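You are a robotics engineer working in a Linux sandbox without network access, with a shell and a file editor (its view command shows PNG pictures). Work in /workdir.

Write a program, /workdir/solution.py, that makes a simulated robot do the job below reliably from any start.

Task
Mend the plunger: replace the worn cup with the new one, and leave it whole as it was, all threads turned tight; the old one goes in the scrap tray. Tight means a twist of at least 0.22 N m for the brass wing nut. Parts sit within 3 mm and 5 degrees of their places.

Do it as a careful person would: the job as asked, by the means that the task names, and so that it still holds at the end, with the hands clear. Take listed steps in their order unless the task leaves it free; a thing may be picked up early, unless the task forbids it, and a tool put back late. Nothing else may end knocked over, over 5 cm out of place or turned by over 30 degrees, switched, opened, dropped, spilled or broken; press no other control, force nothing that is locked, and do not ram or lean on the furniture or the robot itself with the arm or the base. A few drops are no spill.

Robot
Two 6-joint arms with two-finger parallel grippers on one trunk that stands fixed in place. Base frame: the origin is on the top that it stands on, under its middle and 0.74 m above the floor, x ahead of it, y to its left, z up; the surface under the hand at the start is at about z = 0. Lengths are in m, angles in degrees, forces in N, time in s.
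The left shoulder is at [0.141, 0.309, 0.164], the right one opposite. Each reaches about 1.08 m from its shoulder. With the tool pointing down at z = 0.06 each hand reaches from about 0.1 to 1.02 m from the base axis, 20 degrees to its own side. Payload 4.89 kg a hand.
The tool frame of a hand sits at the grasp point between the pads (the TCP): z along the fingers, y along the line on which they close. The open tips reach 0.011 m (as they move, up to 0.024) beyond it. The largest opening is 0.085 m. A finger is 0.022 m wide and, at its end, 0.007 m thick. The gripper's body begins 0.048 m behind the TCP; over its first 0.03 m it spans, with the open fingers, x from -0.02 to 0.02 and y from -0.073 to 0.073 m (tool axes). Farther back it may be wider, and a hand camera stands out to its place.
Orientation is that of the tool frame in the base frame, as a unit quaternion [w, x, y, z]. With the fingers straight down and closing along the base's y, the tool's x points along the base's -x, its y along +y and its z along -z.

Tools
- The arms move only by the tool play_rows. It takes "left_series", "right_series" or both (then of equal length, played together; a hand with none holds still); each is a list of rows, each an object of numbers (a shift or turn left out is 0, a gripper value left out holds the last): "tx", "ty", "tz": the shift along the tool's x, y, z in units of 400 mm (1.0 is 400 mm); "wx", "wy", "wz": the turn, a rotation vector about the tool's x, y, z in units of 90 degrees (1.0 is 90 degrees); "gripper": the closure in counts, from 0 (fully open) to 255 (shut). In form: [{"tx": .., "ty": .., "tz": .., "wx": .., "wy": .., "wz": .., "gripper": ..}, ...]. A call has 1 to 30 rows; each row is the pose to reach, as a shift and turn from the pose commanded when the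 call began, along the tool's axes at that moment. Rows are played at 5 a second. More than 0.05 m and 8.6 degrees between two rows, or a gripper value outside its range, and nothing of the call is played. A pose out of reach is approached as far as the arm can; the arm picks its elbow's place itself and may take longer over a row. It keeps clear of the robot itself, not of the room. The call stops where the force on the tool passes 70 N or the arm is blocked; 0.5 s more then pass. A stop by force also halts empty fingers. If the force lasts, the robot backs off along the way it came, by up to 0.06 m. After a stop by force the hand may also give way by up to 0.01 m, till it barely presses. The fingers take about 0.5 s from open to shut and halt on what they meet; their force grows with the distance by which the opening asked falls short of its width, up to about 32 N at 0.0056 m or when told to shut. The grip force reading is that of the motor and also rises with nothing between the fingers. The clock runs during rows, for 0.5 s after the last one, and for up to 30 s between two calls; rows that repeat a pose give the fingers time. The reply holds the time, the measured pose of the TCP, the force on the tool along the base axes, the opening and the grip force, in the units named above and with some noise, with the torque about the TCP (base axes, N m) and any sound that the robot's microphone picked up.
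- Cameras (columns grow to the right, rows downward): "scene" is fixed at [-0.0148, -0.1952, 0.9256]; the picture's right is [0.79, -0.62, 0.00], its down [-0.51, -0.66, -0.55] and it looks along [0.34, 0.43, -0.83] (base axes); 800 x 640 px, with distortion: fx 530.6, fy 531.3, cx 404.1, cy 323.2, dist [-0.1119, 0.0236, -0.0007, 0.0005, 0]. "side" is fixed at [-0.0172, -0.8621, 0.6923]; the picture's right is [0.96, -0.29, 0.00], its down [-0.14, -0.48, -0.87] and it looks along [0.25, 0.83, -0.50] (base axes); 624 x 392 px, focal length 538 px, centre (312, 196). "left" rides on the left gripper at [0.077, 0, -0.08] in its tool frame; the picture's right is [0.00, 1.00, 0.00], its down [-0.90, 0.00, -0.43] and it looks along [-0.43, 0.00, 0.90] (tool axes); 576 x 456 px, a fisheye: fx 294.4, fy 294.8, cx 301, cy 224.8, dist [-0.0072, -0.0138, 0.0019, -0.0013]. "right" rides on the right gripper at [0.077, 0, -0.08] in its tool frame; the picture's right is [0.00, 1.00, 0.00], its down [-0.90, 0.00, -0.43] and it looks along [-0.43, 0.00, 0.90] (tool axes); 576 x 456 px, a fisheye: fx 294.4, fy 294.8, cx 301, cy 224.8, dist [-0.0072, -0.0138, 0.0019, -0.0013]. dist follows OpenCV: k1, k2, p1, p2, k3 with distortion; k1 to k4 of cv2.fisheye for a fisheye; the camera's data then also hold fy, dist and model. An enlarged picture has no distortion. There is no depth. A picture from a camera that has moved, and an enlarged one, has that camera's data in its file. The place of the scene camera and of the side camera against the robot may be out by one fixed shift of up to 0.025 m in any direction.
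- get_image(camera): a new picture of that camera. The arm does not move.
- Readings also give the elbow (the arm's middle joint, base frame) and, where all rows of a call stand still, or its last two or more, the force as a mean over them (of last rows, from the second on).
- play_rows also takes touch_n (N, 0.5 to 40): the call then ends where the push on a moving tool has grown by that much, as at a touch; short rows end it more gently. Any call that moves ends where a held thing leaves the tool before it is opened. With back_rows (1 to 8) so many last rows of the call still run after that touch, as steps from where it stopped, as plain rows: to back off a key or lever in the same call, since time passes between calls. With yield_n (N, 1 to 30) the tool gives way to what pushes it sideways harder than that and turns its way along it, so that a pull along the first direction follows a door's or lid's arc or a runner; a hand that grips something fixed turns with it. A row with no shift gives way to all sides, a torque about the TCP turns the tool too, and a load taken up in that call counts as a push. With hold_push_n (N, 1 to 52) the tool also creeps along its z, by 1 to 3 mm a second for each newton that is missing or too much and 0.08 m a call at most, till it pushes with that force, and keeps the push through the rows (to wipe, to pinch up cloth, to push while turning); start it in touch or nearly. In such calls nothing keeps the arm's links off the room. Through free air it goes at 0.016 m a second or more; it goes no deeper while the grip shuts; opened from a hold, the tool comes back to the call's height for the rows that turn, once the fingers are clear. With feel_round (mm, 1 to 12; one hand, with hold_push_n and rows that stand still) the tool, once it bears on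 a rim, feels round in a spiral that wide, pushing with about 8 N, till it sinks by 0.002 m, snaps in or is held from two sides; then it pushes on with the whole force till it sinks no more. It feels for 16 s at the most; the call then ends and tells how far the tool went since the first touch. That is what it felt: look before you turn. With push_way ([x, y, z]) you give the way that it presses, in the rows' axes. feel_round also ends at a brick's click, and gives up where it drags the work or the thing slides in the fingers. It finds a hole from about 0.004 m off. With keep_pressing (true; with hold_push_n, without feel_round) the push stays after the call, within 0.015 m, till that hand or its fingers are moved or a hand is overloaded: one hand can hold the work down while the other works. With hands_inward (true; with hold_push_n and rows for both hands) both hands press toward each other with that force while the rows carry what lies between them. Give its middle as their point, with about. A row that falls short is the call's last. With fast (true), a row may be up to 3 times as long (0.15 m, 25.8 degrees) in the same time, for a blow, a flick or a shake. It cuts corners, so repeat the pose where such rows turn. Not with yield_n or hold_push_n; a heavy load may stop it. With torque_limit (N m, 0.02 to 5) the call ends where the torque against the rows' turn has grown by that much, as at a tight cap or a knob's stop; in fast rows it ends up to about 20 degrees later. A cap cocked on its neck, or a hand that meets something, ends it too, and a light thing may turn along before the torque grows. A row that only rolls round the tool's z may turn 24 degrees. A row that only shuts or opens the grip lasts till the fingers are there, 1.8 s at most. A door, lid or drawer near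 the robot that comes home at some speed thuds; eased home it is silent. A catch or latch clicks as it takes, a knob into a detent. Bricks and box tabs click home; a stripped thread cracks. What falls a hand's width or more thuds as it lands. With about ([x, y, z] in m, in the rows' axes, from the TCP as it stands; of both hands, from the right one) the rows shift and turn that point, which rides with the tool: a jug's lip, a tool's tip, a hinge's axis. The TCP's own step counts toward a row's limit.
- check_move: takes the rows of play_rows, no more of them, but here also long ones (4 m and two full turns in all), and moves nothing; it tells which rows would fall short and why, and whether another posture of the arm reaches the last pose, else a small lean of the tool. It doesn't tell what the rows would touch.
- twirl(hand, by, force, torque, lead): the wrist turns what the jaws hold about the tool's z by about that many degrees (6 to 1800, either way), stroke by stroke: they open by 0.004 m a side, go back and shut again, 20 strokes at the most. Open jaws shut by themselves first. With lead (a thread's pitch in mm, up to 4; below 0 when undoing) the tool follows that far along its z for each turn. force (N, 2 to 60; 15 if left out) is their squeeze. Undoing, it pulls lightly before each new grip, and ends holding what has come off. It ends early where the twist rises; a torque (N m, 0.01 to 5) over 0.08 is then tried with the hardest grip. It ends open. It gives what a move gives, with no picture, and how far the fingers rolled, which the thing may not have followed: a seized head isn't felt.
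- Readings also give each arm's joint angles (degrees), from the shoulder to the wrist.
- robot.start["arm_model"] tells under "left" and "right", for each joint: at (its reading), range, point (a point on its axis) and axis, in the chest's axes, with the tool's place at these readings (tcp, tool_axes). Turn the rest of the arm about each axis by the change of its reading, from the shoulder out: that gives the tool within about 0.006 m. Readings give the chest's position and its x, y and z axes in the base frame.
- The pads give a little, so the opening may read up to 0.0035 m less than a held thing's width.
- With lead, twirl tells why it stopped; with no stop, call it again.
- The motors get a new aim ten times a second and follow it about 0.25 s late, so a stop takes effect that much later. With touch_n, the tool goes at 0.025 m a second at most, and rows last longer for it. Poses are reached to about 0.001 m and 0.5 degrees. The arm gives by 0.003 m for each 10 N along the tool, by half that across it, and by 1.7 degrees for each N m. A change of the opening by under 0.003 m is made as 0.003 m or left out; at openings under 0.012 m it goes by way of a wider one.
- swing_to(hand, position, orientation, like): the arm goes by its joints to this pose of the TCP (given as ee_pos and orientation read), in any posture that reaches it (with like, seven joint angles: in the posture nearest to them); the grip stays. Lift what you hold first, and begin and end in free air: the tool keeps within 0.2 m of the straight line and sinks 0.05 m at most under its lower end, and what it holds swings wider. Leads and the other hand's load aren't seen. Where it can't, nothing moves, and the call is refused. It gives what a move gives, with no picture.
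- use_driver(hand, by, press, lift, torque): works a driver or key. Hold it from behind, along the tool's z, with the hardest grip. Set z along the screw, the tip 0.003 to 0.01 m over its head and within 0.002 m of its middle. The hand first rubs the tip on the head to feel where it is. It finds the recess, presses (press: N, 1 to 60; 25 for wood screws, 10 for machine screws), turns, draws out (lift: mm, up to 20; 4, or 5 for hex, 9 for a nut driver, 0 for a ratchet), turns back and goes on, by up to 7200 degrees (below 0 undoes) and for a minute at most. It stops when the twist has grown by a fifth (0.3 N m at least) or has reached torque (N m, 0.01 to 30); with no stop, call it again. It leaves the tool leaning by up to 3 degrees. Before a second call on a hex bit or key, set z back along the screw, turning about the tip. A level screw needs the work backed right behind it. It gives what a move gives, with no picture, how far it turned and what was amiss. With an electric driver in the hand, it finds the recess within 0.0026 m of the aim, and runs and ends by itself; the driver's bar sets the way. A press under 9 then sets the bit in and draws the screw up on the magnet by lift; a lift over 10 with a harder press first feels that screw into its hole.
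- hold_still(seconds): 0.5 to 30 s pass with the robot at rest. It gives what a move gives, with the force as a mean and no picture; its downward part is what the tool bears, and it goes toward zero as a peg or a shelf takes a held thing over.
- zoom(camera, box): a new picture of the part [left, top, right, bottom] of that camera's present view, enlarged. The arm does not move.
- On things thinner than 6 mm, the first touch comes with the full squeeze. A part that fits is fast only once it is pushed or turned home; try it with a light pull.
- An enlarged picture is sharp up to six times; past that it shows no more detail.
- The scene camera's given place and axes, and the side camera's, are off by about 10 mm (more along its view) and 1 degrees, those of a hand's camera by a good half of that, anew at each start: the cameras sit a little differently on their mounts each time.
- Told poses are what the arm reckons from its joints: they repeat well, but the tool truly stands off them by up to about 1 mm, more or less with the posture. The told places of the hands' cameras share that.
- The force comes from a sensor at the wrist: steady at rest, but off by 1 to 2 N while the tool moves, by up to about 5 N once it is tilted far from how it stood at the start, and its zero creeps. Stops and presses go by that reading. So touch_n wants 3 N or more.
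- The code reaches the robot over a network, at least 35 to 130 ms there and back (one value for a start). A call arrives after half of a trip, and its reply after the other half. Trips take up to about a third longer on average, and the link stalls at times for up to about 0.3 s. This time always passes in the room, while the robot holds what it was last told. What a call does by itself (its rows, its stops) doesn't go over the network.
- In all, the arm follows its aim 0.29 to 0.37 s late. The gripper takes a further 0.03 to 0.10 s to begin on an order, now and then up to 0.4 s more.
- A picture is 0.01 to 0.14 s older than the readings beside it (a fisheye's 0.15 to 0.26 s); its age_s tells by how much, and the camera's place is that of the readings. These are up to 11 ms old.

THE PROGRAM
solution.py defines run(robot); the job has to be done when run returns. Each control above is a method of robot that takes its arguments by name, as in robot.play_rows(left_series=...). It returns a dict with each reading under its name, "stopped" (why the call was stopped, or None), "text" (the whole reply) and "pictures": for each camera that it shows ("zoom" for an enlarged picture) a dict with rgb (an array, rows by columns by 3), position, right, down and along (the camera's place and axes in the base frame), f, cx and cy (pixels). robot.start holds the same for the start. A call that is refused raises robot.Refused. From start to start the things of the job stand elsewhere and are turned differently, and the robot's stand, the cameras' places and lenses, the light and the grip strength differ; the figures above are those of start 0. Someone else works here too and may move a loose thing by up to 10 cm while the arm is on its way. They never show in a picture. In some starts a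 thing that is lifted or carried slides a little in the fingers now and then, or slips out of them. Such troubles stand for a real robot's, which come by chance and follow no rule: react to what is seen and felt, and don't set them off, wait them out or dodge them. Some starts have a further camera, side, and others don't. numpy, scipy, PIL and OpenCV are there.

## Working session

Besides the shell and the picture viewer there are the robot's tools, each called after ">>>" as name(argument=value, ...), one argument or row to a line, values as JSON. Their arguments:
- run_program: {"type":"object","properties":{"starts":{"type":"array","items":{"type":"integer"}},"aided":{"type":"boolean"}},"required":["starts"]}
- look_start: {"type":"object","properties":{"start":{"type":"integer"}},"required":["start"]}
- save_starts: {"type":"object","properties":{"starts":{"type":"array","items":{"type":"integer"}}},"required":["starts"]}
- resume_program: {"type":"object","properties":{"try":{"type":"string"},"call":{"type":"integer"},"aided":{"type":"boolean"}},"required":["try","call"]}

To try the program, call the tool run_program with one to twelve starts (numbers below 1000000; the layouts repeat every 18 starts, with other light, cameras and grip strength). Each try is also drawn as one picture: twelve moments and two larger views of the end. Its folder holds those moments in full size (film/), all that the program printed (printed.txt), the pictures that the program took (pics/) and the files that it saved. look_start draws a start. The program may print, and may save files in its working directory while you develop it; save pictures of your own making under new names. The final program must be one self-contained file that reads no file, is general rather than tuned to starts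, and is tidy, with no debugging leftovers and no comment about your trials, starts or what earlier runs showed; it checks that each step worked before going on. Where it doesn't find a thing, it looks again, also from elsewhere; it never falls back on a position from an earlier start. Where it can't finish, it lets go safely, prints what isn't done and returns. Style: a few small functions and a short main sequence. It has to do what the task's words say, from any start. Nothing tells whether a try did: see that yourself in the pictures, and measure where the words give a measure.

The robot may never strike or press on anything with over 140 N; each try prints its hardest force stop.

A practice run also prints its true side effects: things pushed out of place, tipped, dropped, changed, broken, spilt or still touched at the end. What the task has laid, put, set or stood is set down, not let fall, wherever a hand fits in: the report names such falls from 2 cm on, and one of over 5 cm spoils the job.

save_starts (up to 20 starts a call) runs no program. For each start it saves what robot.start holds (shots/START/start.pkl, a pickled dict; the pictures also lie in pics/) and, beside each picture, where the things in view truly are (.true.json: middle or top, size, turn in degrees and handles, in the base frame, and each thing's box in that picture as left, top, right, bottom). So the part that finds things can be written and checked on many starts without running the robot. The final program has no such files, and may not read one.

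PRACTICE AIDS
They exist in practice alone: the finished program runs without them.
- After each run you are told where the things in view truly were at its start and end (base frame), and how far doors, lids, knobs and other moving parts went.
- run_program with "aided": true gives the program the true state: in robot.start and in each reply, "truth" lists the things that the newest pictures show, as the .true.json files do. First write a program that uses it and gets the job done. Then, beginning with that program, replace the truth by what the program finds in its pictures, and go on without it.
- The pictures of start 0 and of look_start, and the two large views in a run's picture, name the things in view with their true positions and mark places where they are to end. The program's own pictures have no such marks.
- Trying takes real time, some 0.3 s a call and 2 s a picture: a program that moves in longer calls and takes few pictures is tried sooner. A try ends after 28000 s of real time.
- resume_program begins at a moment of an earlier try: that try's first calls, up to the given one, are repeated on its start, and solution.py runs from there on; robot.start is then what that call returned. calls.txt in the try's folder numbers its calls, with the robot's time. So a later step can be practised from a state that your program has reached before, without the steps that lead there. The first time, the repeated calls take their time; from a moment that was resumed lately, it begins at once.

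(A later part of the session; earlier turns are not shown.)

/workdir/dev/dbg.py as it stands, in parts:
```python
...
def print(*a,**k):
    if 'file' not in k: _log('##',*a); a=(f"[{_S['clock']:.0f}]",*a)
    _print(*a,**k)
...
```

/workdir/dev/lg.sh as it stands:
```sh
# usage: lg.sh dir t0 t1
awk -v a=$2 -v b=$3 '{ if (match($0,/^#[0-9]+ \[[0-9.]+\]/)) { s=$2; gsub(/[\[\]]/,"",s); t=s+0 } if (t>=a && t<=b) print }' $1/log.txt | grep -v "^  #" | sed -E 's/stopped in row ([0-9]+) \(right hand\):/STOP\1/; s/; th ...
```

>>> run_program(
  starts=[130,132,138,139,140,141,143,144,145,146],
  aided=true,
)

```text
start 130: the program ran to its end; ended at 835 s after 844 calls; force stops 0; side effects: none; picture: runs/018_start130/film.png
truly, at the start (base frame, m): new cup middle [-0.002, 0.111, 0.009], turned 153.0 degrees; brass follower middle [0.12, 0.05, 0.084], turned -90.0 degrees; red valve ring middle [0.12, 0.05, 0.104], turned -90.0 degrees; brass wing nut middle [0.12, 0.05, 0.123], turned -90.0 degrees; worn cup middle [0.12, 0.05, 0.075], turned -90.0 degrees; scrap top [0.11, -0.165, 0.004], turned -90.0 degrees; leaflet middle [0.39, 0.192, 0.133], turned -108.0 degrees
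truly, at the end (base frame, m): new cup middle [0.121, 0.05, 0.075], turned -143.0 degrees; brass follower middle [0.12, 0.05, 0.084], turned 166.0 degrees; red valve ring middle [0.161, -0.063, 0.006], turned -1.0 degrees; brass wing nut middle [0.154, 0.179, 0.013], turned 97.0 degrees; worn cup middle [0.11, -0.166, 0.013], turned 1.0 degrees; scrap top [0.11, -0.165, 0.004], turned -90.0 degrees; leaflet middle [0.429, 0.194, 0.133], turned -99.0 degrees
[307] putting on the new cup: the new cup is not where it was
[338] putting on the new cup: the new cup sat askew in the fingers
[478] putting on the valve ring: the valve ring is not to be seen
[510] putting on the valve ring: the valve ring is not to be seen
[543] putting on the valve ring: the valve ring is not to be seen
[576] putting on the valve ring: the valve ring is not to be seen
[608] putting on the valve ring: the valve ring is not to be seen
[641] putting on the valve ring: the valve ring is not to be seen
[673] putting on the valve ring: the valve ring is not to be seen
[706] putting on the valve ring: the valve ring is not to be seen
[738] putting on the valve ring: the valve ring is not to be seen
[770] putting on the valve ring: the valve ring is not to be seen
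[802] putting on the valve ring: the valve ring is not to be seen
[835] putting on the valve ring: the valve ring is not to be seen
[835] Not done: putting on the valve ring, and what comes after it.

start 132: the program ran to its end; ended at 1105 s after 1328 calls; force stops 0; side effects: none; picture: runs/018_start132/film.png
truly, at the start (base frame, m): new cup middle [0.122, 0.29, 0.009], turned -164.0 degrees; brass follower middle [0.12, 0.1, 0.084], turned -90.0 degrees; red valve ring middle [0.12, 0.1, 0.104], turned -90.0 degrees; brass wing nut middle [0.12, 0.1, 0.123], turned -90.0 degrees; worn cup middle [0.12, 0.1, 0.075], turned -90.0 degrees; scrap top [0.11, -0.115, 0.004], turned -90.0 degrees
truly, at the end (base frame, m): new cup middle [0.12, 0.101, 0.075], turned -168.0 degrees; brass follower middle [0.119, 0.1, 0.084], turned 68.0 degrees; red valve ring middle [0.12, 0.101, 0.104], turned 179.0 degrees; brass wing nut middle [0.12, 0.1, 0.133], turned 97.0 degrees; worn cup middle [0.111, -0.113, 0.013], turned -168.0 degrees; scrap top [0.11, -0.115, 0.004], turned -90.0 degrees; leaflet middle [0.375, 0.175, 0.133], turned -81.0 degrees; scrap tray middle [0.11, -0.115, 0.015], turned -90.0 degrees
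[793] starting the nut: the wing nut slipped out of the fingers
[857] starting the nut: the wing nut slipped out of the fingers
[932] starting the nut: the wing nut slipped out of the fingers
[1101] The plunger is mended.

start 138: the program ran to its end; ended at 818 s after 723 calls; force stops 0; side effects: none; picture: runs/018_start138/film.png
truly, at the start (base frame, m): new cup middle [0.23, 0.284, 0.009], turned 157.0 degrees; brass follower middle [0.27, 0.05, 0.084], turned -90.0 degrees; red valve ring middle [0.27, 0.05, 0.104], turned -90.0 degrees; brass wing nut middle [0.27, 0.05, 0.123], turned -90.0 degrees; worn cup middle [0.27, 0.05, 0.075], turned -90.0 degrees; scrap top [0.26, -0.165, 0.004], turned -90.0 degrees; leaflet middle [0.511, 0.078, 0.133], turned -84.0 degrees
truly, at the end (base frame, m): new cup middle [0.271, 0.05, 0.075], turned 59.0 degrees; brass follower middle [0.271, 0.05, 0.084], turned 45.0 degrees; red valve ring middle [0.271, 0.05, 0.104], turned 135.0 degrees; brass wing nut middle [0.27, 0.05, 0.133], turned -68.0 degrees; worn cup middle [0.262, -0.165, 0.013], turned -76.0 degrees; scrap top [0.26, -0.165, 0.004], turned -90.0 degrees; leaflet middle [0.511, 0.078, 0.133], turned -84.0 degrees; scrap tray middle [0.26, -0.165, 0.015], turned -90.0 degrees
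[178] taking off the valve ring: the valve ring did not come off the stem
[332] putting on the new cup: the new cup is not where it was
[360] putting on the new cup: the new cup is not where it was
[431] putting on the new cup: the new cup is not where it was
[454] putting on the new cup: the new cup is not where it was
[784] starting the nut: the wing nut has to be gripped anew, from straight above
[815] The plunger is mended.

start 139: the program ran to its end; ended at 703 s after 651 calls; force stops 0; side effects: none; picture: runs/018_start139/film.png
truly, at the start (base frame, m): new cup middle [0.238, 0.326, 0.009], turned -16.0 degrees; brass follower middle [0.27, 0.1, 0.084], turned -90.0 degrees; red valve ring middle [0.27, 0.1, 0.104], turned -90.0 degrees; brass wing nut middle [0.27, 0.1, 0.123], turned -90.0 degrees; worn cup middle [0.27, 0.1, 0.075], turned -90.0 degrees; scrap top [0.26, -0.115, 0.004], turned -90.0 degrees; leaflet middle [0.53, 0.215, 0.133], turned -93.0 degrees
truly, at the end (base frame, m): new cup middle [0.271, 0.1, 0.075], turned 93.0 degrees; brass follower middle [0.27, 0.101, 0.084], turned -138.0 degrees; red valve ring middle [0.271, 0.1, 0.104], turned 152.0 degrees; brass wing nut middle [0.27, 0.1, 0.133], turned 143.0 degrees; worn cup middle [0.261, -0.115, 0.013], turned -104.0 degrees; scrap top [0.26, -0.115, 0.004], turned -90.0 degrees; leaflet middle [0.53, 0.215, 0.133], turned -93.0 degrees; scrap tray middle [0.26, -0.115, 0.015], turned -90.0 degrees
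[221] taking off the follower: the follower slipped out of the fingers
[319] dropping: the arm was held up on its way
[700] The plunger is mended.

start 140: the program ran to its end; ended at 1026 s after 946 calls; force stops 0; side effects: none; picture: runs/018_start140/film.png
truly, at the start (base frame, m): new cup middle [0.33, 0.238, 0.009], turned -148.0 degrees; brass follower middle [0.27, 0.1, 0.084], turned -90.0 degrees; red valve ring middle [0.27, 0.1, 0.104], turned -90.0 degrees; brass wing nut middle [0.27, 0.1, 0.123], turned -90.0 degrees; worn cup middle [0.27, 0.1, 0.075], turned -90.0 degrees; scrap top [0.26, -0.115, 0.004], turned -90.0 degrees; leaflet middle [0.546, 0.142, 0.133], turned -76.0 degrees; scrap tray middle [0.26, -0.115, 0.015], turned -90.0 degrees
truly, at the end (base frame, m): new cup middle [0.27, 0.1, 0.075], turned -5.0 degrees; brass follower middle [0.269, 0.1, 0.084], turned -8.0 degrees; red valve ring middle [0.27, 0.1, 0.104], turned 0.0 degrees; brass wing nut middle [0.27, 0.1, 0.133], turned -68.0 degrees; worn cup middle [0.262, -0.115, 0.013], turned -135.0 degrees; scrap top [0.26, -0.115, 0.004], turned -90.0 degrees; leaflet middle [0.547, 0.142, 0.133], turned -76.0 degrees; scrap tray middle [0.26, -0.115, 0.015], turned -90.0 degrees
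[1023] The plunger is mended.

start 141: the program ran to its end; ended at 796 s after 1051 calls; force stops 0; side effects: none; picture: runs/018_start141/film.png
truly, at the start (base frame, m): new cup middle [0.167, 0.272, 0.009], turned -75.0 degrees; brass follower middle [0.22, 0.15, 0.084], turned -90.0 degrees; red valve ring middle [0.22, 0.15, 0.104], turned -90.0 degrees; brass wing nut middle [0.22, 0.15, 0.123], turned -90.0 degrees; worn cup middle [0.22, 0.15, 0.075], turned -90.0 degrees; scrap top [0.21, -0.065, 0.004], turned -90.0 degrees; scrap tray middle [0.21, -0.065, 0.015], turned -90.0 degrees; leaflet middle [0.514, 0.328, 0.133], turned -84.0 degrees
truly, at the end (base frame, m): new cup middle [0.219, 0.15, 0.075], turned -117.0 degrees; brass follower middle [0.22, 0.15, 0.084], turned -60.0 degrees; red valve ring middle [0.22, 0.15, 0.104], turned -14.0 degrees; brass wing nut middle [0.33, 0.148, 0.013], turned -167.0 degrees; worn cup middle [0.21, -0.066, 0.013], turned -75.0 degrees; scrap top [0.21, -0.065, 0.004], turned -90.0 degrees; leaflet middle [0.514, 0.328, 0.133], turned -84.0 degrees; scrap tray middle [0.21, -0.065, 0.015], turned -90.0 degrees
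[608] starting the nut: the wing nut slipped out of the fingers
[669] starting the nut: the wing nut slipped out of the fingers
[746] starting the nut: the hand has no room or reach at the wing nut
[750] starting the nut: the hand has no room or reach at the wing nut
[750] starting the nut: the wing nut cannot be made out
[750] starting the nut: the wing nut cannot be made out
[750] starting the nut: the wing nut cannot be made out
[750] starting the nut: the wing nut cannot be made out
[750] starting the nut: the wing nut cannot be made out
[750] starting the nut: the wing nut cannot be made out
[750] starting the nut: the wing nut cannot be made out
[750] starting the nut: the wing nut cannot be made out
[750] Not done: starting the nut, and what comes after it.
[786] clearing the hand: the arm was held up on its way
[787] clearing the hand: the arm was held up on its way
[788] clearing the hand: the arm was held up on its way
[789] clearing the hand: the arm was held up on its way
[790] clearing the hand: the arm was held up on its way
[791] clearing the hand: the arm was held up on its way
[792] clearing the hand: the arm was held up on its way
[793] clearing the hand: the arm was held up on its way
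[794] clearing the hand: the arm was held up on its way
[794] clearing the hand: the arm was held up on its way
[795] clearing the hand: the arm was held up on its way
[796] clearing the hand: the arm was held up on its way
[796] Not done: clearing the hand, and what comes after it.

start 143: the program ran to its end; ended at 689 s after 583 calls; force stops 0; side effects: none; picture: runs/018_start143/film.png
truly, at the start (base frame, m): new cup middle [-0.003, 0.175, 0.009], turned 93.0 degrees; brass follower middle [0.12, 0.05, 0.084], turned -90.0 degrees; red valve ring middle [0.12, 0.05, 0.104], turned -90.0 degrees; brass wing nut middle [0.12, 0.05, 0.123], turned -90.0 degrees; worn cup middle [0.12, 0.05, 0.075], turned -90.0 degrees; scrap top [0.11, -0.165, 0.004], turned -90.0 degrees; leaflet middle [0.399, 0.055, 0.133], turned -92.0 degrees
truly, at the end (base frame, m): new cup middle [0.12, 0.051, 0.075], turned 84.0 degrees; brass follower middle [0.12, 0.05, 0.084], turned 90.0 degrees; red valve ring middle [0.12, 0.05, 0.104], turned 102.0 degrees; brass wing nut middle [0.12, 0.05, 0.133], turned 97.0 degrees; worn cup middle [0.11, -0.165, 0.013], turned -90.0 degrees; scrap top [0.11, -0.165, 0.004], turned -90.0 degrees; leaflet middle [0.399, 0.055, 0.133], turned -92.0 degrees; scrap tray middle [0.11, -0.165, 0.015], turned -90.0 degrees
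[520] starting the nut: a finger met something at the wing nut
[686] The plunger is mended.

start 144: the program ran to its end; ended at 1337 s after 1230 calls; force stops 0; side effects: none; picture: runs/018_start144/film.png
truly, at the start (base frame, m): new cup middle [0.36, 0.194, 0.009], turned 0.0 degrees; brass follower middle [0.27, 0.15, 0.084], turned -90.0 degrees; red valve ring middle [0.27, 0.15, 0.104], turned -90.0 degrees; brass wing nut middle [0.27, 0.15, 0.123], turned -90.0 degrees; worn cup middle [0.27, 0.15, 0.075], turned -90.0 degrees; scrap top [0.26, -0.065, 0.004], turned -90.0 degrees; leaflet middle [0.565, 0.336, 0.133], turned -82.0 degrees; scrap tray middle [0.26, -0.065, 0.015], turned -90.0 degrees
truly, at the end (base frame, m): new cup middle [0.271, 0.15, 0.075], turned 150.0 degrees; brass follower middle [0.269, 0.15, 0.084], turned -50.0 degrees; red valve ring middle [0.269, 0.15, 0.104], turned 119.0 degrees; brass wing nut middle [0.27, 0.15, 0.133], turned 8.0 degrees; worn cup middle [0.258, -0.063, 0.013], turned -121.0 degrees; scrap top [0.26, -0.065, 0.004], turned -90.0 degrees; scrap tray middle [0.26, -0.065, 0.015], turned -90.0 degrees; leaflet middle [0.565, 0.336, 0.133], turned -82.0 degrees
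[328] putting on the new cup: the fingers did not close on the new cup
[343] putting on the new cup: the new cup is not where it was
[488] putting on the new cup: the new cup is not where it was
[628] putting on the new cup: the new cup is not where it was
[1221] starting the nut: the wing nut is not where it was
[1334] The plunger is mended.

start 145: the program ran to its end; ended at 5419 s after 4920 calls; force stops 3, the hardest at 97 N; side effects: none; picture: runs/018_start145/film.png
truly, at the start (base frame, m): new cup middle [0.134, 0.266, 0.009], turned -151.0 degrees; brass follower middle [0.17, 0.15, 0.084], turned -90.0 degrees; red valve ring middle [0.17, 0.15, 0.104], turned -90.0 degrees; brass wing nut middle [0.17, 0.15, 0.123], turned -90.0 degrees; worn cup middle [0.17, 0.15, 0.075], turned -90.0 degrees; scrap top [0.16, -0.065, 0.004], turned -90.0 degrees; leaflet middle [0.407, 0.396, 0.133], turned -109.0 degrees
truly, at the end (base frame, m): new cup middle [0.171, 0.15, 0.075], turned 9.0 degrees; brass follower middle [0.17, 0.151, 0.084], turned -89.0 degrees; red valve ring middle [0.17, 0.15, 0.104], turned 135.0 degrees; brass wing nut middle [0.268, 0.126, 0.012], turned 60.0 degrees; worn cup middle [0.161, -0.065, 0.013], turned -166.0 degrees; scrap top [0.157, -0.065, 0.004], turned -88.0 degrees; scrap tray middle [0.157, -0.065, 0.015], turned -88.0 degrees; leaflet middle [0.426, 0.425, 0.133], turned -107.0 degrees
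[351] dropping: the arm was held up on its way
[356] dropping: the arm was held up on its way
[362] dropping: the arm was held up on its way
[1037] starting the nut: the wing nut will not stand upright
[1437] starting the nut: the wing nut will not stand upright
[1835] starting the nut: the wing nut will not stand upright
[2232] starting the nut: the wing nut will not stand upright
[2631] starting the nut: the wing nut will not stand upright
[3030] starting the nut: the wing nut will not stand upright
[3427] starting the nut: the wing nut will not stand upright
[3825] starting the nut: the wing nut will not stand upright
[4223] starting the nut: the wing nut will not stand upright
[4621] starting the nut: the wing nut will not stand upright
[5019] starting the nut: the wing nut will not stand upright
[5417] starting the nut: the wing nut will not stand upright
[5417] Not done: starting the nut, and what comes after it.

start 146: the program ran to its end; ended at 988 s after 1136 calls; force stops 0; side effects: none; picture: runs/018_start146/film.png
truly, at the start (base frame, m): new cup middle [0.196, 0.28, 0.009], turned -12.0 degrees; brass follower middle [0.22, 0.15, 0.084], turned -90.0 degrees; red valve ring middle [0.22, 0.15, 0.104], turned -90.0 degrees; brass wing nut middle [0.22, 0.15, 0.123], turned -90.0 degrees; worn cup middle [0.22, 0.15, 0.075], turned -90.0 degrees; scrap top [0.21, -0.065, 0.004], turned -90.0 degrees; leaflet middle [0.516, 0.178, 0.133], turned -103.0 degrees; scrap tray middle [0.21, -0.065, 0.015], turned -90.0 degrees
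truly, at the end (base frame, m): new cup middle [0.22, 0.151, 0.075], turned 33.0 degrees; brass follower middle [0.221, 0.15, 0.084], turned 75.0 degrees; red valve ring middle [0.15, 0.11, 0.024], turned -136.0 degrees; brass wing nut middle [0.318, 0.246, 0.013], turned 83.0 degrees; worn cup middle [0.212, -0.064, 0.013], turned -34.0 degrees; scrap top [0.21, -0.065, 0.004], turned -90.0 degrees; scrap tray middle [0.21, -0.065, 0.015], turned -90.0 degrees; leaflet middle [0.516, 0.178, 0.133], turned -103.0 degrees
[457] putting on the valve ring: the fingers did not close on the valve ring
[506] putting on the valve ring: the fingers did not close on the valve ring
[555] putting on the valve ring: the fingers did not close on the valve ring
[604] putting on the valve ring: the fingers did not close on the valve ring
[651] putting on the valve ring: the fingers did not close on the valve ring
[699] putting on the valve ring: the fingers did not close on the valve ring
[746] putting on the valve ring: the fingers did not close on the valve ring
[794] putting on the valve ring: the fingers did not close on the valve ring
[841] putting on the valve ring: the fingers did not close on the valve ring
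[889] putting on the valve ring: the fingers did not close on the valve ring
[936] putting on the valve ring: the fingers did not close on the valve ring
[984] putting on the valve ring: the fingers did not close on the valve ring
[984] Not done: putting on the valve ring, and what comes after it.
```

```bash
cd /workdir; echo 138; bash dev/lg.sh runs/018_start138 165 195 220; echo; echo 139;  bash dev/lg.sh runs/018_start139 305 330 260; echo; echo 145; bash dev/lg.sh runs/018_start145 335 375 260
```

```text
138
#113 [165.1] shift/move p=[0.1598,0.0496,0.1994] yaw=210.1 F=[0.0,-0.1,-0.4] Tz=0.0 w=0.0724 g=0.0 
#115 [166.9] travel/move p=[0.2705,0.0494,0.1998] yaw=210.1 F=[-0.1,0.4,-0.7] Tz=0.0 w=0.0724 g=0.1 
#116 [168.2] travel/move p=[0.2705,0.0494,0.1999] yaw=210.1 F=[0.3,0.0,-0.5] Tz=0.0 w=0.0724 g=0.2 
   FIT valve ring guess=[0.2698 0.0498 0.104 ] -> [0.2699 0.0499 0.0985] shown=[1.   0.81] TRUE [0.27  0.05  0.098] tilt=0 yaw=-90.0 err=[-0.1 -0.1  0.5]
#118 [169.5] grasp/grip p=[0.2705,0.0493,0.1998] yaw=209.5 F=[0.4,0.4,-0.3] Tz=0.02 w=0.0685 g=0.2 
#120 [170.8] travel/move p=[0.2698,0.0494,0.1656] yaw=209.5 F=[0.4,-0.3,-0.6] Tz=0.02 w=0.0685 g=0.0 
   FIT valve ring guess=[0.2699 0.0499 0.0985] -> [0.2695 0.0496 0.0985] shown=[0.98 0.77] TRUE [0.27  0.05  0.098] tilt=0 yaw=-90.0 err=[-0.5 -0.4  0.5]
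#122 [173.5] grasp/feel p=[0.27,0.0497,0.1208] yaw=209.5 F=[0.3,0.0,-0.4] Tz=0.02 w=0.0685 g=0.0 
   FIT valve ring guess=[0.2695 0.0496 0.0985] -> [0.2694 0.0496 0.0989] shown=[1.   0.77] TRUE [0.27  0.05  0.098] tilt=0 yaw=-90.0 err=[-0.6 -0.4  0.9]
#124 [174.6] grasp/feel p=[0.269,0.0497,0.122] yaw=209.5 F=[0.6,0.0,-0.2] Tz=0.01 w=0.0685 g=0.0 
#125 [175.7] close_on/grip p=[0.2689,0.0498,0.1221] yaw=209.5 F=[0.4,-0.3,0.1] Tz=0.0 w=0.05 g=19.9 
#126 [177.8] take/feel p=[0.2691,0.0497,0.1516] yaw=209.5 F=[0.6,-0.5,-0.5] Tz=0.0 w=0.0444 g=0.1 STOP6 the held thing left the tool
## taking off the valve ring: the valve ring did not come off the stem
#127 [179.4] grip p=[0.2691,0.0497,0.1515] yaw=209.5 F=[0.3,-0.1,-0.3] Tz=0.0 w=0.0752 g=0.1 
#128 [180.9] shift/move p=[0.2688,0.0494,0.1993] yaw=209.5 F=[0.4,-0.1,-0.6] Tz=0.01 w=0.0752 g=0.0 
   FIT valve ring guess=[0.2698 0.0498 0.104 ] -> [0.27   0.0497 0.0984] shown=[1.   0.81] TRUE [0.27  0.05  0.098] tilt=0 yaw=-90.0 err=[-0.  -0.3  0.4]
#130 [181.9] grasp/grip p=[0.2689,0.0496,0.2001] yaw=209.5 F=[0.1,-0.3,-1.1] Tz=-0.01 w=0.0685 g=0.1 
#132 [183.3] travel/move p=[0.2698,0.0499,0.2002] yaw=209.5 F=[0.5,-0.1,-0.7] Tz=0.01 w=0.0685 g=0.1 
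#133 [184.6] travel/move p=[0.2697,0.0499,0.2002] yaw=210.1 F=[0.3,-0.2,-0.8] Tz=0.0 w=0.0685 g=0.0 
#134 [185.9] travel/move p=[0.2697,0.0496,0.1659] yaw=210.1 F=[0.5,0.0,-0.6] Tz=0.0 w=0.0685 g=0.0 
   FIT valve ring guess=[0.27   0.0497 0.0984] -> [0.2698 0.0495 0.0985] shown=[1.   0.77] TRUE [0.27  0.05  0.098] tilt=0 yaw=-90.0 err=[-0.2 -0.5  0.5]
#136 [188.6] grasp/feel p=[0.2702,0.0498,0.1209] yaw=210.1 F=[0.5,-0.5,-0.1] Tz=0.02 w=0.0685 g=0.0 
   FIT valve ring guess=[0.2698 0.0495 0.0985] -> [0.2695 0.0494 0.0983] shown=[1.   0.77] TRUE [0.27  0.05  0.098] tilt=0 yaw=-90.0 err=[-0.5 -0.6  0.3]
#138 [189.7] grasp/feel p=[0.2696,0.0486,0.1208] yaw=210.1 F=[0.5,-0.4,-0.2] Tz=0.02 w=0.0685 g=0.0 
#139 [190.8] close_on/grip p=[0.2697,0.0487,0.121] yaw=210.1 F=[0.5,-0.1,-0.3] Tz=0.01 w=0.05 g=19.7 
#140 [192.7] take/feel p=[0.2692,0.0486,0.1505] yaw=210.1 F=[0.6,-0.5,-0.9] Tz=0.0 w=0.05 g=19.7 
#141 [194.1] shift/move p=[0.2691,0.0488,0.2002] yaw=210.1 F=[0.3,-0.2,-0.8] Tz=0.01 w=0.05 g=19.8 

139
#223 [306.8] shift/move p=[0.2379,0.3254,0.2011] yaw=194.8 F=[0.7,-0.2,0.1] Tz=0.0 w=0.056 g=22.9 
   check: right hand would fall short: row 5,6,7 (row 5: joint 3 at its end (1 is at the shoulder); short by 0.002 m and 36.0 degrees; no clear posture reache
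   check: right hand would fall short: row 5,6,7 (row 5: joint 3 at its end (1 is at the shoulder); short by 0.002 m and 36.0 degrees; no clear posture reache
   check: right hand would fall short: row 4,5,6,7 (row 4: joint 3 at its end (1 is at the shoulder); short by 0.001 m and 4.0 degrees; no clear posture reac
   check: right hand would fall short: row 4,5,6,7 (row 4: joint 3 at its end (1 is at the shoulder); short by 0.001 m and 4.0 degrees; no clear posture reac
   check: right hand would fall short: row 5,6,7,8 (row 5: joint 3 at its end (1 is at the shoulder); short by 0.001 m and 21.0 degrees; no clear posture rea
   check: right hand would fall short: row 5,6,7,8 (row 5: joint 3 at its end (1 is at the shoulder); short by 0.001 m and 21.0 degrees; no clear posture rea
   check: right hand would fall short: row 5,6,7,8 (row 5: joint 3 at its end (1 is at the shoulder); short by 0.002 m and 25.0 degrees; no clear posture rea
   check: right hand would fall short: row 5,6,7,8 (row 5: joint 3 at its end (1 is at the shoulder); short by 0.002 m and 25.0 degrees; no clear posture rea
   check: right hand would fall short: row 5,6,7,8 (row 5: the arm would meet the other arm; short by 0.001 m and 29.0 degrees; no clear posture reaches the 
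   check: right hand would fall short: row 5,6,7,8 (row 5: the arm would meet the other arm; short by 0.001 m and 29.0 degrees; no clear posture reaches the 
   check: right hand would fall short: row 5,6,7,8 (row 5: the arm would meet the other arm; short by 0.0 m and 37.0 degrees; no clear posture reaches the la
   check: right hand would fall short: row 5,6,7,8 (row 5: the arm would meet the other arm; short by 0.0 m and 37.0 degrees; no clear posture reaches the la
   check: right hand would fall short: row 5,6,7,8,9 (row 5: the arm would meet the other arm; short by 0.0 m and 22.0 degrees; no clear posture reaches the
   check: right hand would fall short: row 5,6,7,8,9 (row 5: the arm would meet the other arm; short by 0.0 m and 22.0 degrees; no clear posture reaches the
   check: right hand would fall short: row 4,5,6,7 (row 4: joint 3 at its end (1 is at the shoulder); short by 0.002 m and 8.0 degrees; no clear posture reac
   check: right hand would fall short: row 4,5,6,7 (row 4: joint 3 at its end (1 is at the shoulder); short by 0.002 m and 8.0 degrees; no clear posture reac
   check: right hand would fall short: row 4,5,6,7 (row 4: joint 3 at its end (1 is at the shoulder); short by 0.001 m and 12.0 degrees; no clear posture rea
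   check: right hand would fall short: row 4,5,6,7 (row 4: joint 3 at its end (1 is at the shoulder); short by 0.001 m and 12.0 degrees; no clear posture rea
   check: right hand would fall short: row 5,6,7,8 (row 5: joint 3 at its end (1 is at the shoulder); short by 0.001 m and 29.0 degrees; no clear posture rea
   check: right hand would fall short: row 5,6,7,8 (row 5: joint 3 at its end (1 is at the shoulder); short by 0.001 m and 29.0 degrees; no clear posture rea
   check: right hand would fall short: row 5,6,7,8 (row 5: joint 3 at its end (1 is at the shoulder); short by 0.001 m and 33.0 degrees; no clear posture rea
   check: right hand would fall short: row 5,6,7,8 (row 5: joint 3 at its end (1 is at the shoulder); short by 0.001 m and 33.0 degrees; no clear posture rea
   check: right hand would fall short: row 5,6,7,8 (row 5: joint 3 at its end (1 is at the shoulder); short by 0.001 m and 38.0 degrees; no clear posture rea
   check: right hand would fall short: row 5,6,7,8 (row 5: joint 3 at its end (1 is at the shoulder); short by 0.001 m and 38.0 degrees; no clear posture rea
   check: right hand would fall short: row 4,5,6,7,8 (row 4: the arm would meet the other arm; short by 0.0 m and 4.0 degrees; no clear posture reaches the 
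   check: right hand would fall short: row 4,5,6,7,8 (row 4: the arm would meet the other arm; short by 0.0 m and 4.0 degrees; no clear posture reaches the 
   check: right hand would fall short: row 5,6,7,8,9 (row 5: the arm would meet the other arm; short by 0.0 m and 32.0 degrees; no clear posture reaches the
   check: right hand would fall short: row 5,6,7,8,9 (row 5: the arm would meet the other arm; short by 0.0 m and 32.0 degrees; no clear posture reaches the
   check: right hand would fall short: row 5,6,7,8,9 (row 5: the arm would meet the other arm; short by 0.0 m and 37.0 degrees; no clear posture reaches the
   check: right hand would fall short: row 5,6,7,8,9 (row 5: the arm would meet the other arm; short by 0.0 m and 37.0 degrees; no clear posture reaches the
   check: right hand would fall short: row 5,6,7,8 (row 5: the arm would meet the other arm; short by 0.0 m and 30.0 degrees; no clear posture reaches the la
   check: right hand would fall short: row 7,8 (row 7: the arm would meet the other arm; short by 0.025 m and 0.0 degrees; no clear posture reaches the last po
#257 [313.2] travel/move p=[0.2384,0.3247,0.2557] yaw=194.8 F=[0.4,-0.1,-0.2] Tz=0.0 w=0.056 g=23.2 
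#258 [315.4] travel/move p=[0.0964,0.2035,0.2554] yaw=194.8 F=[0.9,0.0,0.0] Tz=0.0 w=0.056 g=22.5 
#259 [318.9] travel/move p=[0.0969,0.2042,0.2556] yaw=289.8 lean=43.4 F=[0.0,-2.1,0.7] Tz=0.11 w=0.056 g=22.9 right hand out of reach,approached as far as the arm can: row 14 (row 14: the arm would meet the other arm; s
## dropping: the arm was held up on its way
   check: right hand would fall short: row 3,4,5,6 (row 3: the arm would meet the other arm; short by 0.194 m and 2.0 degrees; no clear posture reaches the l
   check: right hand would fall short: row 3,4,5,6 (row 3: the arm would meet the other arm; short by 0.0 m and 3.0 degrees; no clear posture reaches the las
   check: right hand would fall short: row 3,4,5,6 (row 3: the arm would meet the other arm; short by 0.189 m and 2.0 degrees; no clear posture reaches the l
   check: right hand would fall short: row 4,5,6 (row 4: joint 3 at its end (1 is at the shoulder); short by 0.064 m and 0.0 degrees; no clear posture reaches
   check: right hand would fall short: row 3,4,5,6 (row 3: the arm would meet the other arm; short by 0.199 m and 2.0 degrees; no clear posture reaches the l
   check: right hand would fall short: row 3,4,5,6 (row 3: the arm would meet the other arm; short by 0.0 m and 15.0 degrees; no clear posture reaches the la
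   check: right hand would fall short: row 3,4,5,6 (row 3: the arm would meet the other arm; short by 0.202 m and 2.0 degrees; no clear posture reaches the l
   check: right hand would fall short: row 3,4,5,6 (row 3: the arm would meet the other arm; short by 0.0 m and 29.0 degrees; no clear posture reaches the la
   check: right hand would fall short: row 3,4,5,6,7 (row 3: the arm would meet the other arm; short by 0.205 m and 2.0 degrees; no clear posture reaches th
   check: right hand would fall short: row 3,4,5,6,7 (row 3: the arm would meet the other arm; short by 0.0 m and 17.0 degrees; no clear posture reaches the
   check: right hand would fall short: row 3,4,5,6 (row 3: the arm would meet the other arm; short by 0.185 m and 2.0 degrees; no clear posture reaches the l
   check: right hand would fall short: row 4,5,6 (row 4: joint 3 at its end (1 is at the shoulder); short by 0.004 m and 0.0 degrees; no clear posture reaches
   check: right hand would fall short: row 3,4,5,6 (row 3: the arm would meet the other arm; short by 0.181 m and 2.0 degrees; no clear posture reaches the l
   check: right hand would fall short: row 6 (row 6: the arm would meet the other arm; short by 0.155 m and 0.0 degrees; no clear posture reaches the last pose 
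   check: right hand would fall short: row 3,4,5,6 (row 3: the arm would meet the other arm; short by 0.208 m and 2.0 degrees; no clear posture reaches the l
   check: right hand would fall short: row 3,4,5,6 (row 3: the arm would meet the other arm; short by 0.0 m and 3.0 degrees; no clear posture reaches the las
   check: right hand would fall short: row 3,4,5,6 (row 3: the arm would meet the other arm; short by 0.203 m and 2.0 degrees; no clear posture reaches the l
   check: right hand would fall short: row 4,5,6 (row 4: joint 3 at its end (1 is at the shoulder); short by 0.088 m and 0.0 degrees; no clear posture reaches
   check: right hand would fall short: row 3,4,5,6 (row 3: the arm would meet the other arm; short by 0.212 m and 2.0 degrees; no clear posture reaches the l
   check: right hand would fall short: row 3,4,5,6 (row 3: the arm would meet the other arm; short by 0.0 m and 15.0 degrees; no clear posture reaches the la
   check: right hand would fall short: row 3,4,5,6 (row 3: the arm would meet the other arm; short by 0.199 m and 2.0 degrees; no clear posture reaches the l
   check: right hand would fall short: row 4,5,6 (row 4: joint 3 at its end (1 is at the shoulder); short by 0.032 m and 0.0 degrees; no clear posture reaches
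   check: right hand would fall short: row 3,4,5,6 (row 3: the arm would meet the other arm; short by 0.216 m and 2.0 degrees; no clear posture reaches the l
   check: right hand would fall short: row 3,4,5,6 (row 3: the arm would meet the other arm; short by 0.0 m and 29.0 degrees; no clear posture reaches the la
   check: right hand would fall short: row 3,4,5,6 (row 3: the arm would meet the other arm; short by 0.194 m and 2.0 degrees; no clear posture reaches the l
   check: right hand would fall short: row 6 (row 6: the arm would meet the other arm; short by 0.173 m and 0.0 degrees; no clear posture reaches the last pose 
   check: right hand would fall short: row 3,4,5,6,7 (row 3: the arm would meet the other arm; short by 0.218 m and 2.0 degrees; no clear posture reaches th
   check: right hand would fall short: row 3,4,5,6,7 (row 3: the arm would meet the other arm; short by 0.0 m and 17.0 degrees; no clear posture reaches the
   check: right hand would fall short: row 3,4,5,6,7 (row 3: the arm would meet the other arm; short by 0.19 m and 2.0 degrees; no clear posture reaches the
   check: right hand would fall short: row 7 (row 7: the arm would meet the other arm; short by 0.146 m and 0.0 degrees; no clear posture reaches the last pose 
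   check: right hand would fall short: row 3,4,5,6 (row 3: the arm would meet the other arm; short by 0.0 m and 15.0 degrees; no clear posture reaches the la
   check: right hand would fall short: row 5,6 (row 5: the arm would meet the other arm; short by 0.026 m and 0.0 degrees; no clear posture reaches the last po
   check: right hand would fall short: row 4,5 (row 4: the arm would meet the other arm; short by 0.0 m and 27.0 degrees; another posture of the arm reaches th
#294 [325.6] travel/move p=[0.1995,0.2039,0.2552] yaw=289.8 lean=45.0 F=[0.2,-2.4,0.8] Tz=0.11 w=0.056 g=23.3 
#295 [327.6] travel/move p=[0.199,0.2042,0.256] yaw=314.9 lean=55.3 F=[-0.5,-2.5,1.3] Tz=0.24 w=0.056 g=23.5 
#296 [329.4] travel/move p=[0.0961,0.2037,0.2557] yaw=314.9 lean=55.1 F=[0.7,-2.1,1.6] Tz=0.11 w=0.056 g=23.1 

145
#264 [335.7] travel/move p=[0.3757,0.0962,0.081] yaw=239.9 F=[0.0,0.2,0.0] Tz=-0.01 w=0.0636 g=0.1 
   FIT follower guess=[ 0.3764  0.0967 -0.0007] -> [0.3738 0.0951 0.0005] shown=[0.83 1.   0.67] TRUE [0.373 0.096 0.   ] tilt=0 yaw=-90.0 err=[ 0.8 -0.9  0.5]
#266 [338.6] grasp/feel p=[0.374,0.0953,0.0378] yaw=239.9 F=[0.4,0.2,-0.1] Tz=0.0 w=0.0636 g=0.0 
   FIT follower guess=[0.3738 0.0951 0.0005] -> [0.3738 0.0952 0.0005] shown=[0.85 1.   0.65] TRUE [0.373 0.096 0.   ] tilt=0 yaw=-90.0 err=[ 0.8 -0.8  0.5]
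#268 [339.8] grasp/feel p=[0.3739,0.0953,0.0377] yaw=239.9 F=[0.4,0.2,0.0] Tz=0.0 w=0.0636 g=0.0 
#269 [341.8] close_on/grip p=[0.3732,0.0953,0.0377] yaw=239.9 F=[0.1,0.2,-0.2] Tz=0.0 w=0.034 g=23.6 
#270 [343.8] shift/move p=[0.374,0.095,0.1996] yaw=239.9 F=[0.3,0.1,-2.3] Tz=-0.01 w=0.034 g=23.9 
#272 [345.5] travel/move p=[0.3739,0.0951,0.2542] yaw=239.9 F=[0.1,0.1,-2.1] Tz=-0.02 w=0.034 g=24.1 
#273 [346.9] travel/move p=[0.3935,0.1163,0.2541] yaw=239.7 F=[0.1,-0.1,-1.9] Tz=0.0 w=0.034 g=23.8 
#274 [349.9] travel/move p=[0.3929,0.1154,0.2536] yaw=224.8 lean=54.8 F=[1.3,0.1,-2.9] Tz=-0.1 w=0.034 g=24.0 
#275 [351.1] travel/move p=[0.3955,0.1186,0.2405] yaw=226.5 lean=49.4 F=[1.4,-2.4,1.2] Tz=-0.07 w=0.034 g=23.6 STOP4 the force on the tool passed its limit at 91 N (the readings are from after the
## dropping: the arm was held up on its way
#277 [352.5] travel/move p=[0.3957,0.1186,0.2551] yaw=226.5 lean=50.1 F=[0.8,-0.1,-3.5] Tz=-0.09 w=0.034 g=23.8 
#278 [353.9] travel/move p=[0.3939,0.1168,0.254] yaw=225.2 lean=53.9 F=[1.4,0.1,-3.1] Tz=-0.12 w=0.034 g=24.3 
#279 [355.3] travel/move p=[0.3931,0.1159,0.2539] yaw=225.1 lean=53.9 F=[1.2,0.2,-3.4] Tz=-0.09 w=0.034 g=23.8 
#280 [356.5] travel/move p=[0.3945,0.1185,0.2331] yaw=227.2 lean=46.7 F=[0.5,-0.4,-0.7] Tz=-0.05 w=0.034 g=23.2 STOP4 the force on the tool passed its limit at 97 N (the readings are from after the
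## dropping: the arm was held up on its way
#282 [358.0] travel/move p=[0.3943,0.1189,0.2569] yaw=227.1 lean=45.2 F=[1.2,0.2,-3.4] Tz=-0.09 w=0.034 g=23.2 
#283 [359.6] travel/move p=[0.3932,0.1176,0.2555] yaw=224.9 lean=53.8 F=[1.0,0.2,-2.8] Tz=-0.08 w=0.034 g=23.5 
#284 [360.9] travel/move p=[0.3926,0.1155,0.2554] yaw=224.9 lean=53.8 F=[1.5,0.5,-3.0] Tz=-0.09 w=0.034 g=23.5 
#285 [362.2] travel/move p=[0.3961,0.1178,0.2174] yaw=224.7 lean=51.2 F=[3.2,-0.9,0.0] Tz=-0.25 w=0.034 g=23.9 STOP4 the force on the tool passed its limit at 78 N (the readings are from after the
## dropping: the arm was held up on its way
#287 [363.6] travel/move p=[0.3938,0.1163,0.2597] yaw=225.4 lean=50.4 F=[1.2,0.4,-3.5] Tz=-0.08 w=0.034 g=23.7 
#288 [365.0] travel/move p=[0.3923,0.1148,0.2586] yaw=225.4 lean=54.1 F=[1.0,0.2,-3.1] Tz=-0.07 w=0.034 g=24.3 
#289 [366.4] travel/move p=[0.3907,0.114,0.2582] yaw=225.4 lean=54.2 F=[1.2,0.3,-3.4] Tz=-0.09 w=0.034 g=23.5 
#290 [368.4] travel/move p=[0.3918,0.1156,0.1565] yaw=225.4 lean=54.2 F=[1.1,0.1,-3.1] Tz=-0.09 w=0.034 g=24.1 
#291 [369.5] release/grip p=[0.3918,0.1155,0.1566] yaw=225.5 lean=54.2 F=[1.1,-0.4,-1.6] Tz=-0.11 w=0.0636 g=0.0 heard: thud
#292 [371.1] shift/move p=[0.3914,0.1144,0.2034] yaw=225.4 lean=54.2 F=[1.1,-0.1,-1.5] Tz=-0.1 w=0.0636 g=0.0 
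## DROPPED follower (105,[0.32,0.059,0.02])
#295 [372.9] travel/move p=[0.3905,0.1136,0.2579] yaw=225.4 lean=54.2 F=[1.3,0.4,-1.3] Tz=-0.1 w=0.0636 g=0.1 
```

```bash
cd /workdir; for s in 130 145; do grep -n "LEAFLET" runs/018_start$s/log.txt | tail -1 | cut -c1-250; done; python3 - <<'E'
import glob,json
for s in (130,145):
    last=None
    for f in sorted(glob.glob(f'/workdir/runs/018_start{s}/pics/*.json'),key=lambda f:int(f.split('/')[-1].split('_')[0])):
        pass
    print(s, len(glob.glob(f'/workdir/runs/018_start{s}/pics/*.true.json')))
E
bash dev/lg.sh runs/018_start141 735 752 230 | awk '!/check:/ || c++<4' | head -30;  bash dev/lg.sh runs/018_start141 780 788 300 | grep -v check: | head
```

```text
42:   LEAFLET 1215 [ 0.3671  0.4308 -0.    ] [ 0.2239  0.0148 -0.    ] {'name': 'leaflet', 'centre': [0.39, 0.192, 0.133], 'size': [0.42, 0.193, 0.265], 'yaw': -108.0, 'tilt': 0, 'foot_top_z': [0.0, 0.265]} 0.2
42:   LEAFLET 1269 [ 0.376   0.6497 -0.    ] [ 0.2339  0.2122 -0.    ] {'name': 'leaflet', 'centre': [0.407, 0.396, 0.133], 'size': [0.42, 0.193, 0.265], 'yaw': -109.0, 'tilt': 0, 'foot_top_z': [0.0, 0.265]} 0.2
130 0
145 0
#725 [736.5] travel/move p=[0.3318,0.1533,0.2539] yaw=255.5 lean=53.8 F=[1.5,-1.7,-0.4] Tz=-0.09 w=0.0512 g=31.4 
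#726 [738.7] travel/move p=[0.3327,0.1565,0.0704] yaw=255.5 lean=53.7 F=[2.1,-2.3,0.0] Tz=-0.19 w=0.0512 g=31.2 
#727 [741.7] set_down/feel p=[0.3332,0.1573,0.0216] yaw=255.5 lean=53.8 F=[1.7,-2.5,1.4] Tz=-0.16 w=0.0512 g=31.5 STOP12 the force on the tool changed by as much as was asked
#728 [743.2] release/grip p=[0.3332,0.1574,0.0213] yaw=255.5 lean=54.9 F=[2.5,-2.4,0.7] Tz=-0.22 w=0.0725 g=0.1 
#729 [745.1] shift/move p=[0.3332,0.1579,0.1997] yaw=255.6 lean=54.9 F=[1.9,-2.4,-0.1] Tz=-0.15 w=0.0725 g=0.0 
   FIT wing nut guess=[0.3319 0.1472 0.003 ] -> [ 0.332   0.1484 -0.    ] shown=[0.85 1.  ] TRUE [0.33  0.148 0.   ] tilt=0 yaw=-167.0 err=[ 2.   0.4 -0. ]
   WINGS 12.0 true -167.0
#732 [746.5] grasp/grip p=[0.3331,0.1579,0.1996] yaw=255.5 lean=55.0 F=[1.9,-2.3,0.0] Tz=-0.16 w=0.0725 g=0.0 
   check: right hand would fall short: row 1,2 (row 1: joint 3 at its end (1 is at the shoulder); short by 0.019 m and 0.0 degrees; another posture of the arm 
   check: right hand would fall short: row 1,2 (row 1: joint 3 at its end (1 is at the shoulder); short by 0.019 m and 0.0 degrees; another posture of the arm 
   check: right hand would fall short: row 1,2 (row 1: joint 3 at its end (1 is at the shoulder); short by 0.019 m and 0.0 degrees; another posture of the arm 
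   check: right hand would fall short: row 1,2 (row 1: joint 3 at its end (1 is at the shoulder); short by 0.019 m and 0.0 degrees; another posture of the arm 
## starting the nut: the hand has no room or reach at the wing nut
   FIT wing nut guess=[0.3322 0.1477 0.003 ] -> [ 0.332   0.1483 -0.0023] shown=[0.83 1.  ] TRUE [0.33  0.148 0.   ] tilt=0 yaw=-167.0 err=[ 2.   0.3 -2.3]
   WINGS 12.0 true -167.0
#751 [749.7] grasp/grip p=[0.3331,0.1579,0.1996] yaw=255.5 lean=54.9 F=[1.7,-2.3,0.3] Tz=-0.13 w=0.0725 g=0.1 
## starting the nut: the hand has no room or reach at the wing nut
   FIT wing nut guess=[0.3322 0.1477 0.003 ] -> [0.3323 0.1485 0.0002] shown=[0.85 1.  ] TRUE [0.33  0.148 0.   ] tilt=0 yaw=-167.0 err=[2.3 0.5 0.2]
## starting the nut: the wing nut cannot be made out
   FIT wing nut guess=[0.3322 0.1477 0.003 ] -> [ 0.3321  0.1485 -0.    ] shown=[0.88 1.  ] TRUE [0.33  0.148 0.   ] tilt=0 yaw=-167.0 err=[ 2.1  0.5 -0. ]
## starting the nut: the wing nut cannot be made out
   FIT wing nut guess=[0.3322 0.1476 0.003 ] -> [ 0.3321  0.1483 -0.002 ] shown=[0.88 1.  ] TRUE [0.33  0.148 0.   ] tilt=0 yaw=-167.0 err=[ 2.1  0.3 -2. ]
## starting the nut: the wing nut cannot be made out
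   FIT wing nut guess=[0.3322 0.1477 0.003 ] -> [ 0.3321  0.1485 -0.    ] shown=[0.85 1.  ] TRUE [0.33  0.148 0.   ] tilt=0 yaw=-167.0 err=[ 2.1  0.5 -0. ]
## starting the nut: the wing nut cannot be made out
   FIT wing nut guess=[0.3322 0.1477 0.003 ] -> [ 0.3321  0.1484 -0.0002] shown=[0.85 1.  ] TRUE [0.33  0.148 0.   ] tilt=0 yaw=-167.0 err=[ 2.1  0.4 -0.2]
## starting the nut: the wing nut cannot be made out
   FIT wing nut guess=[0.3326 0.1477 0.003 ] -> [ 0.332   0.1484 -0.0004] shown=[0.85 1.  ] TRUE [0.33  0.148 0.   ] tilt=0 yaw=-167.0 err=[ 2.   0.4 -0.4]
## starting the nut: the wing nut cannot be made out
   FIT wing nut guess=[0.3322 0.1476 0.003 ] -> [ 0.3321  0.1483 -0.0024] shown=[0.85 1.  ] TRUE [0.33  0.148 0.   ] tilt=0 yaw=-167.0 err=[ 2.1  0.3 -2.4]
#1040 [786.2] shift/move p=[0.3327,0.157,0.2356] yaw=255.5 lean=54.8 F=[2.2,-1.7,0.2] Tz=-0.15 w=0.0725 g=0.1 right hand out of reach,approached as far as the arm can: row 2 (row 2: joint 3 at its end (1 is at the shoul
## clearing the hand: the arm was held up on its way
#1041 [787.1] shift/move p=[0.3321,0.1557,0.2389] yaw=255.5 lean=54.9 F=[2.5,-2.0,0.3] Tz=-0.2 w=0.0725 g=0.0 right hand out of reach,approached as far as the arm can: row 1 (row 1: joint 3 at its end (1 is at the shoul
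## clearing the hand: the arm was held up on its way
#1042 [788.0] shift/move p=[0.3313,0.1543,0.2439] yaw=255.5 lean=54.9 F=[1.9,-2.0,0.0] Tz=-0.13 w=0.0725 g=0.0 right hand out of reach,approached as far as the arm can: row 1 (row 1: joint 3 at its end (1 is at the shoul
## clearing the hand: the arm was held up on its way
```

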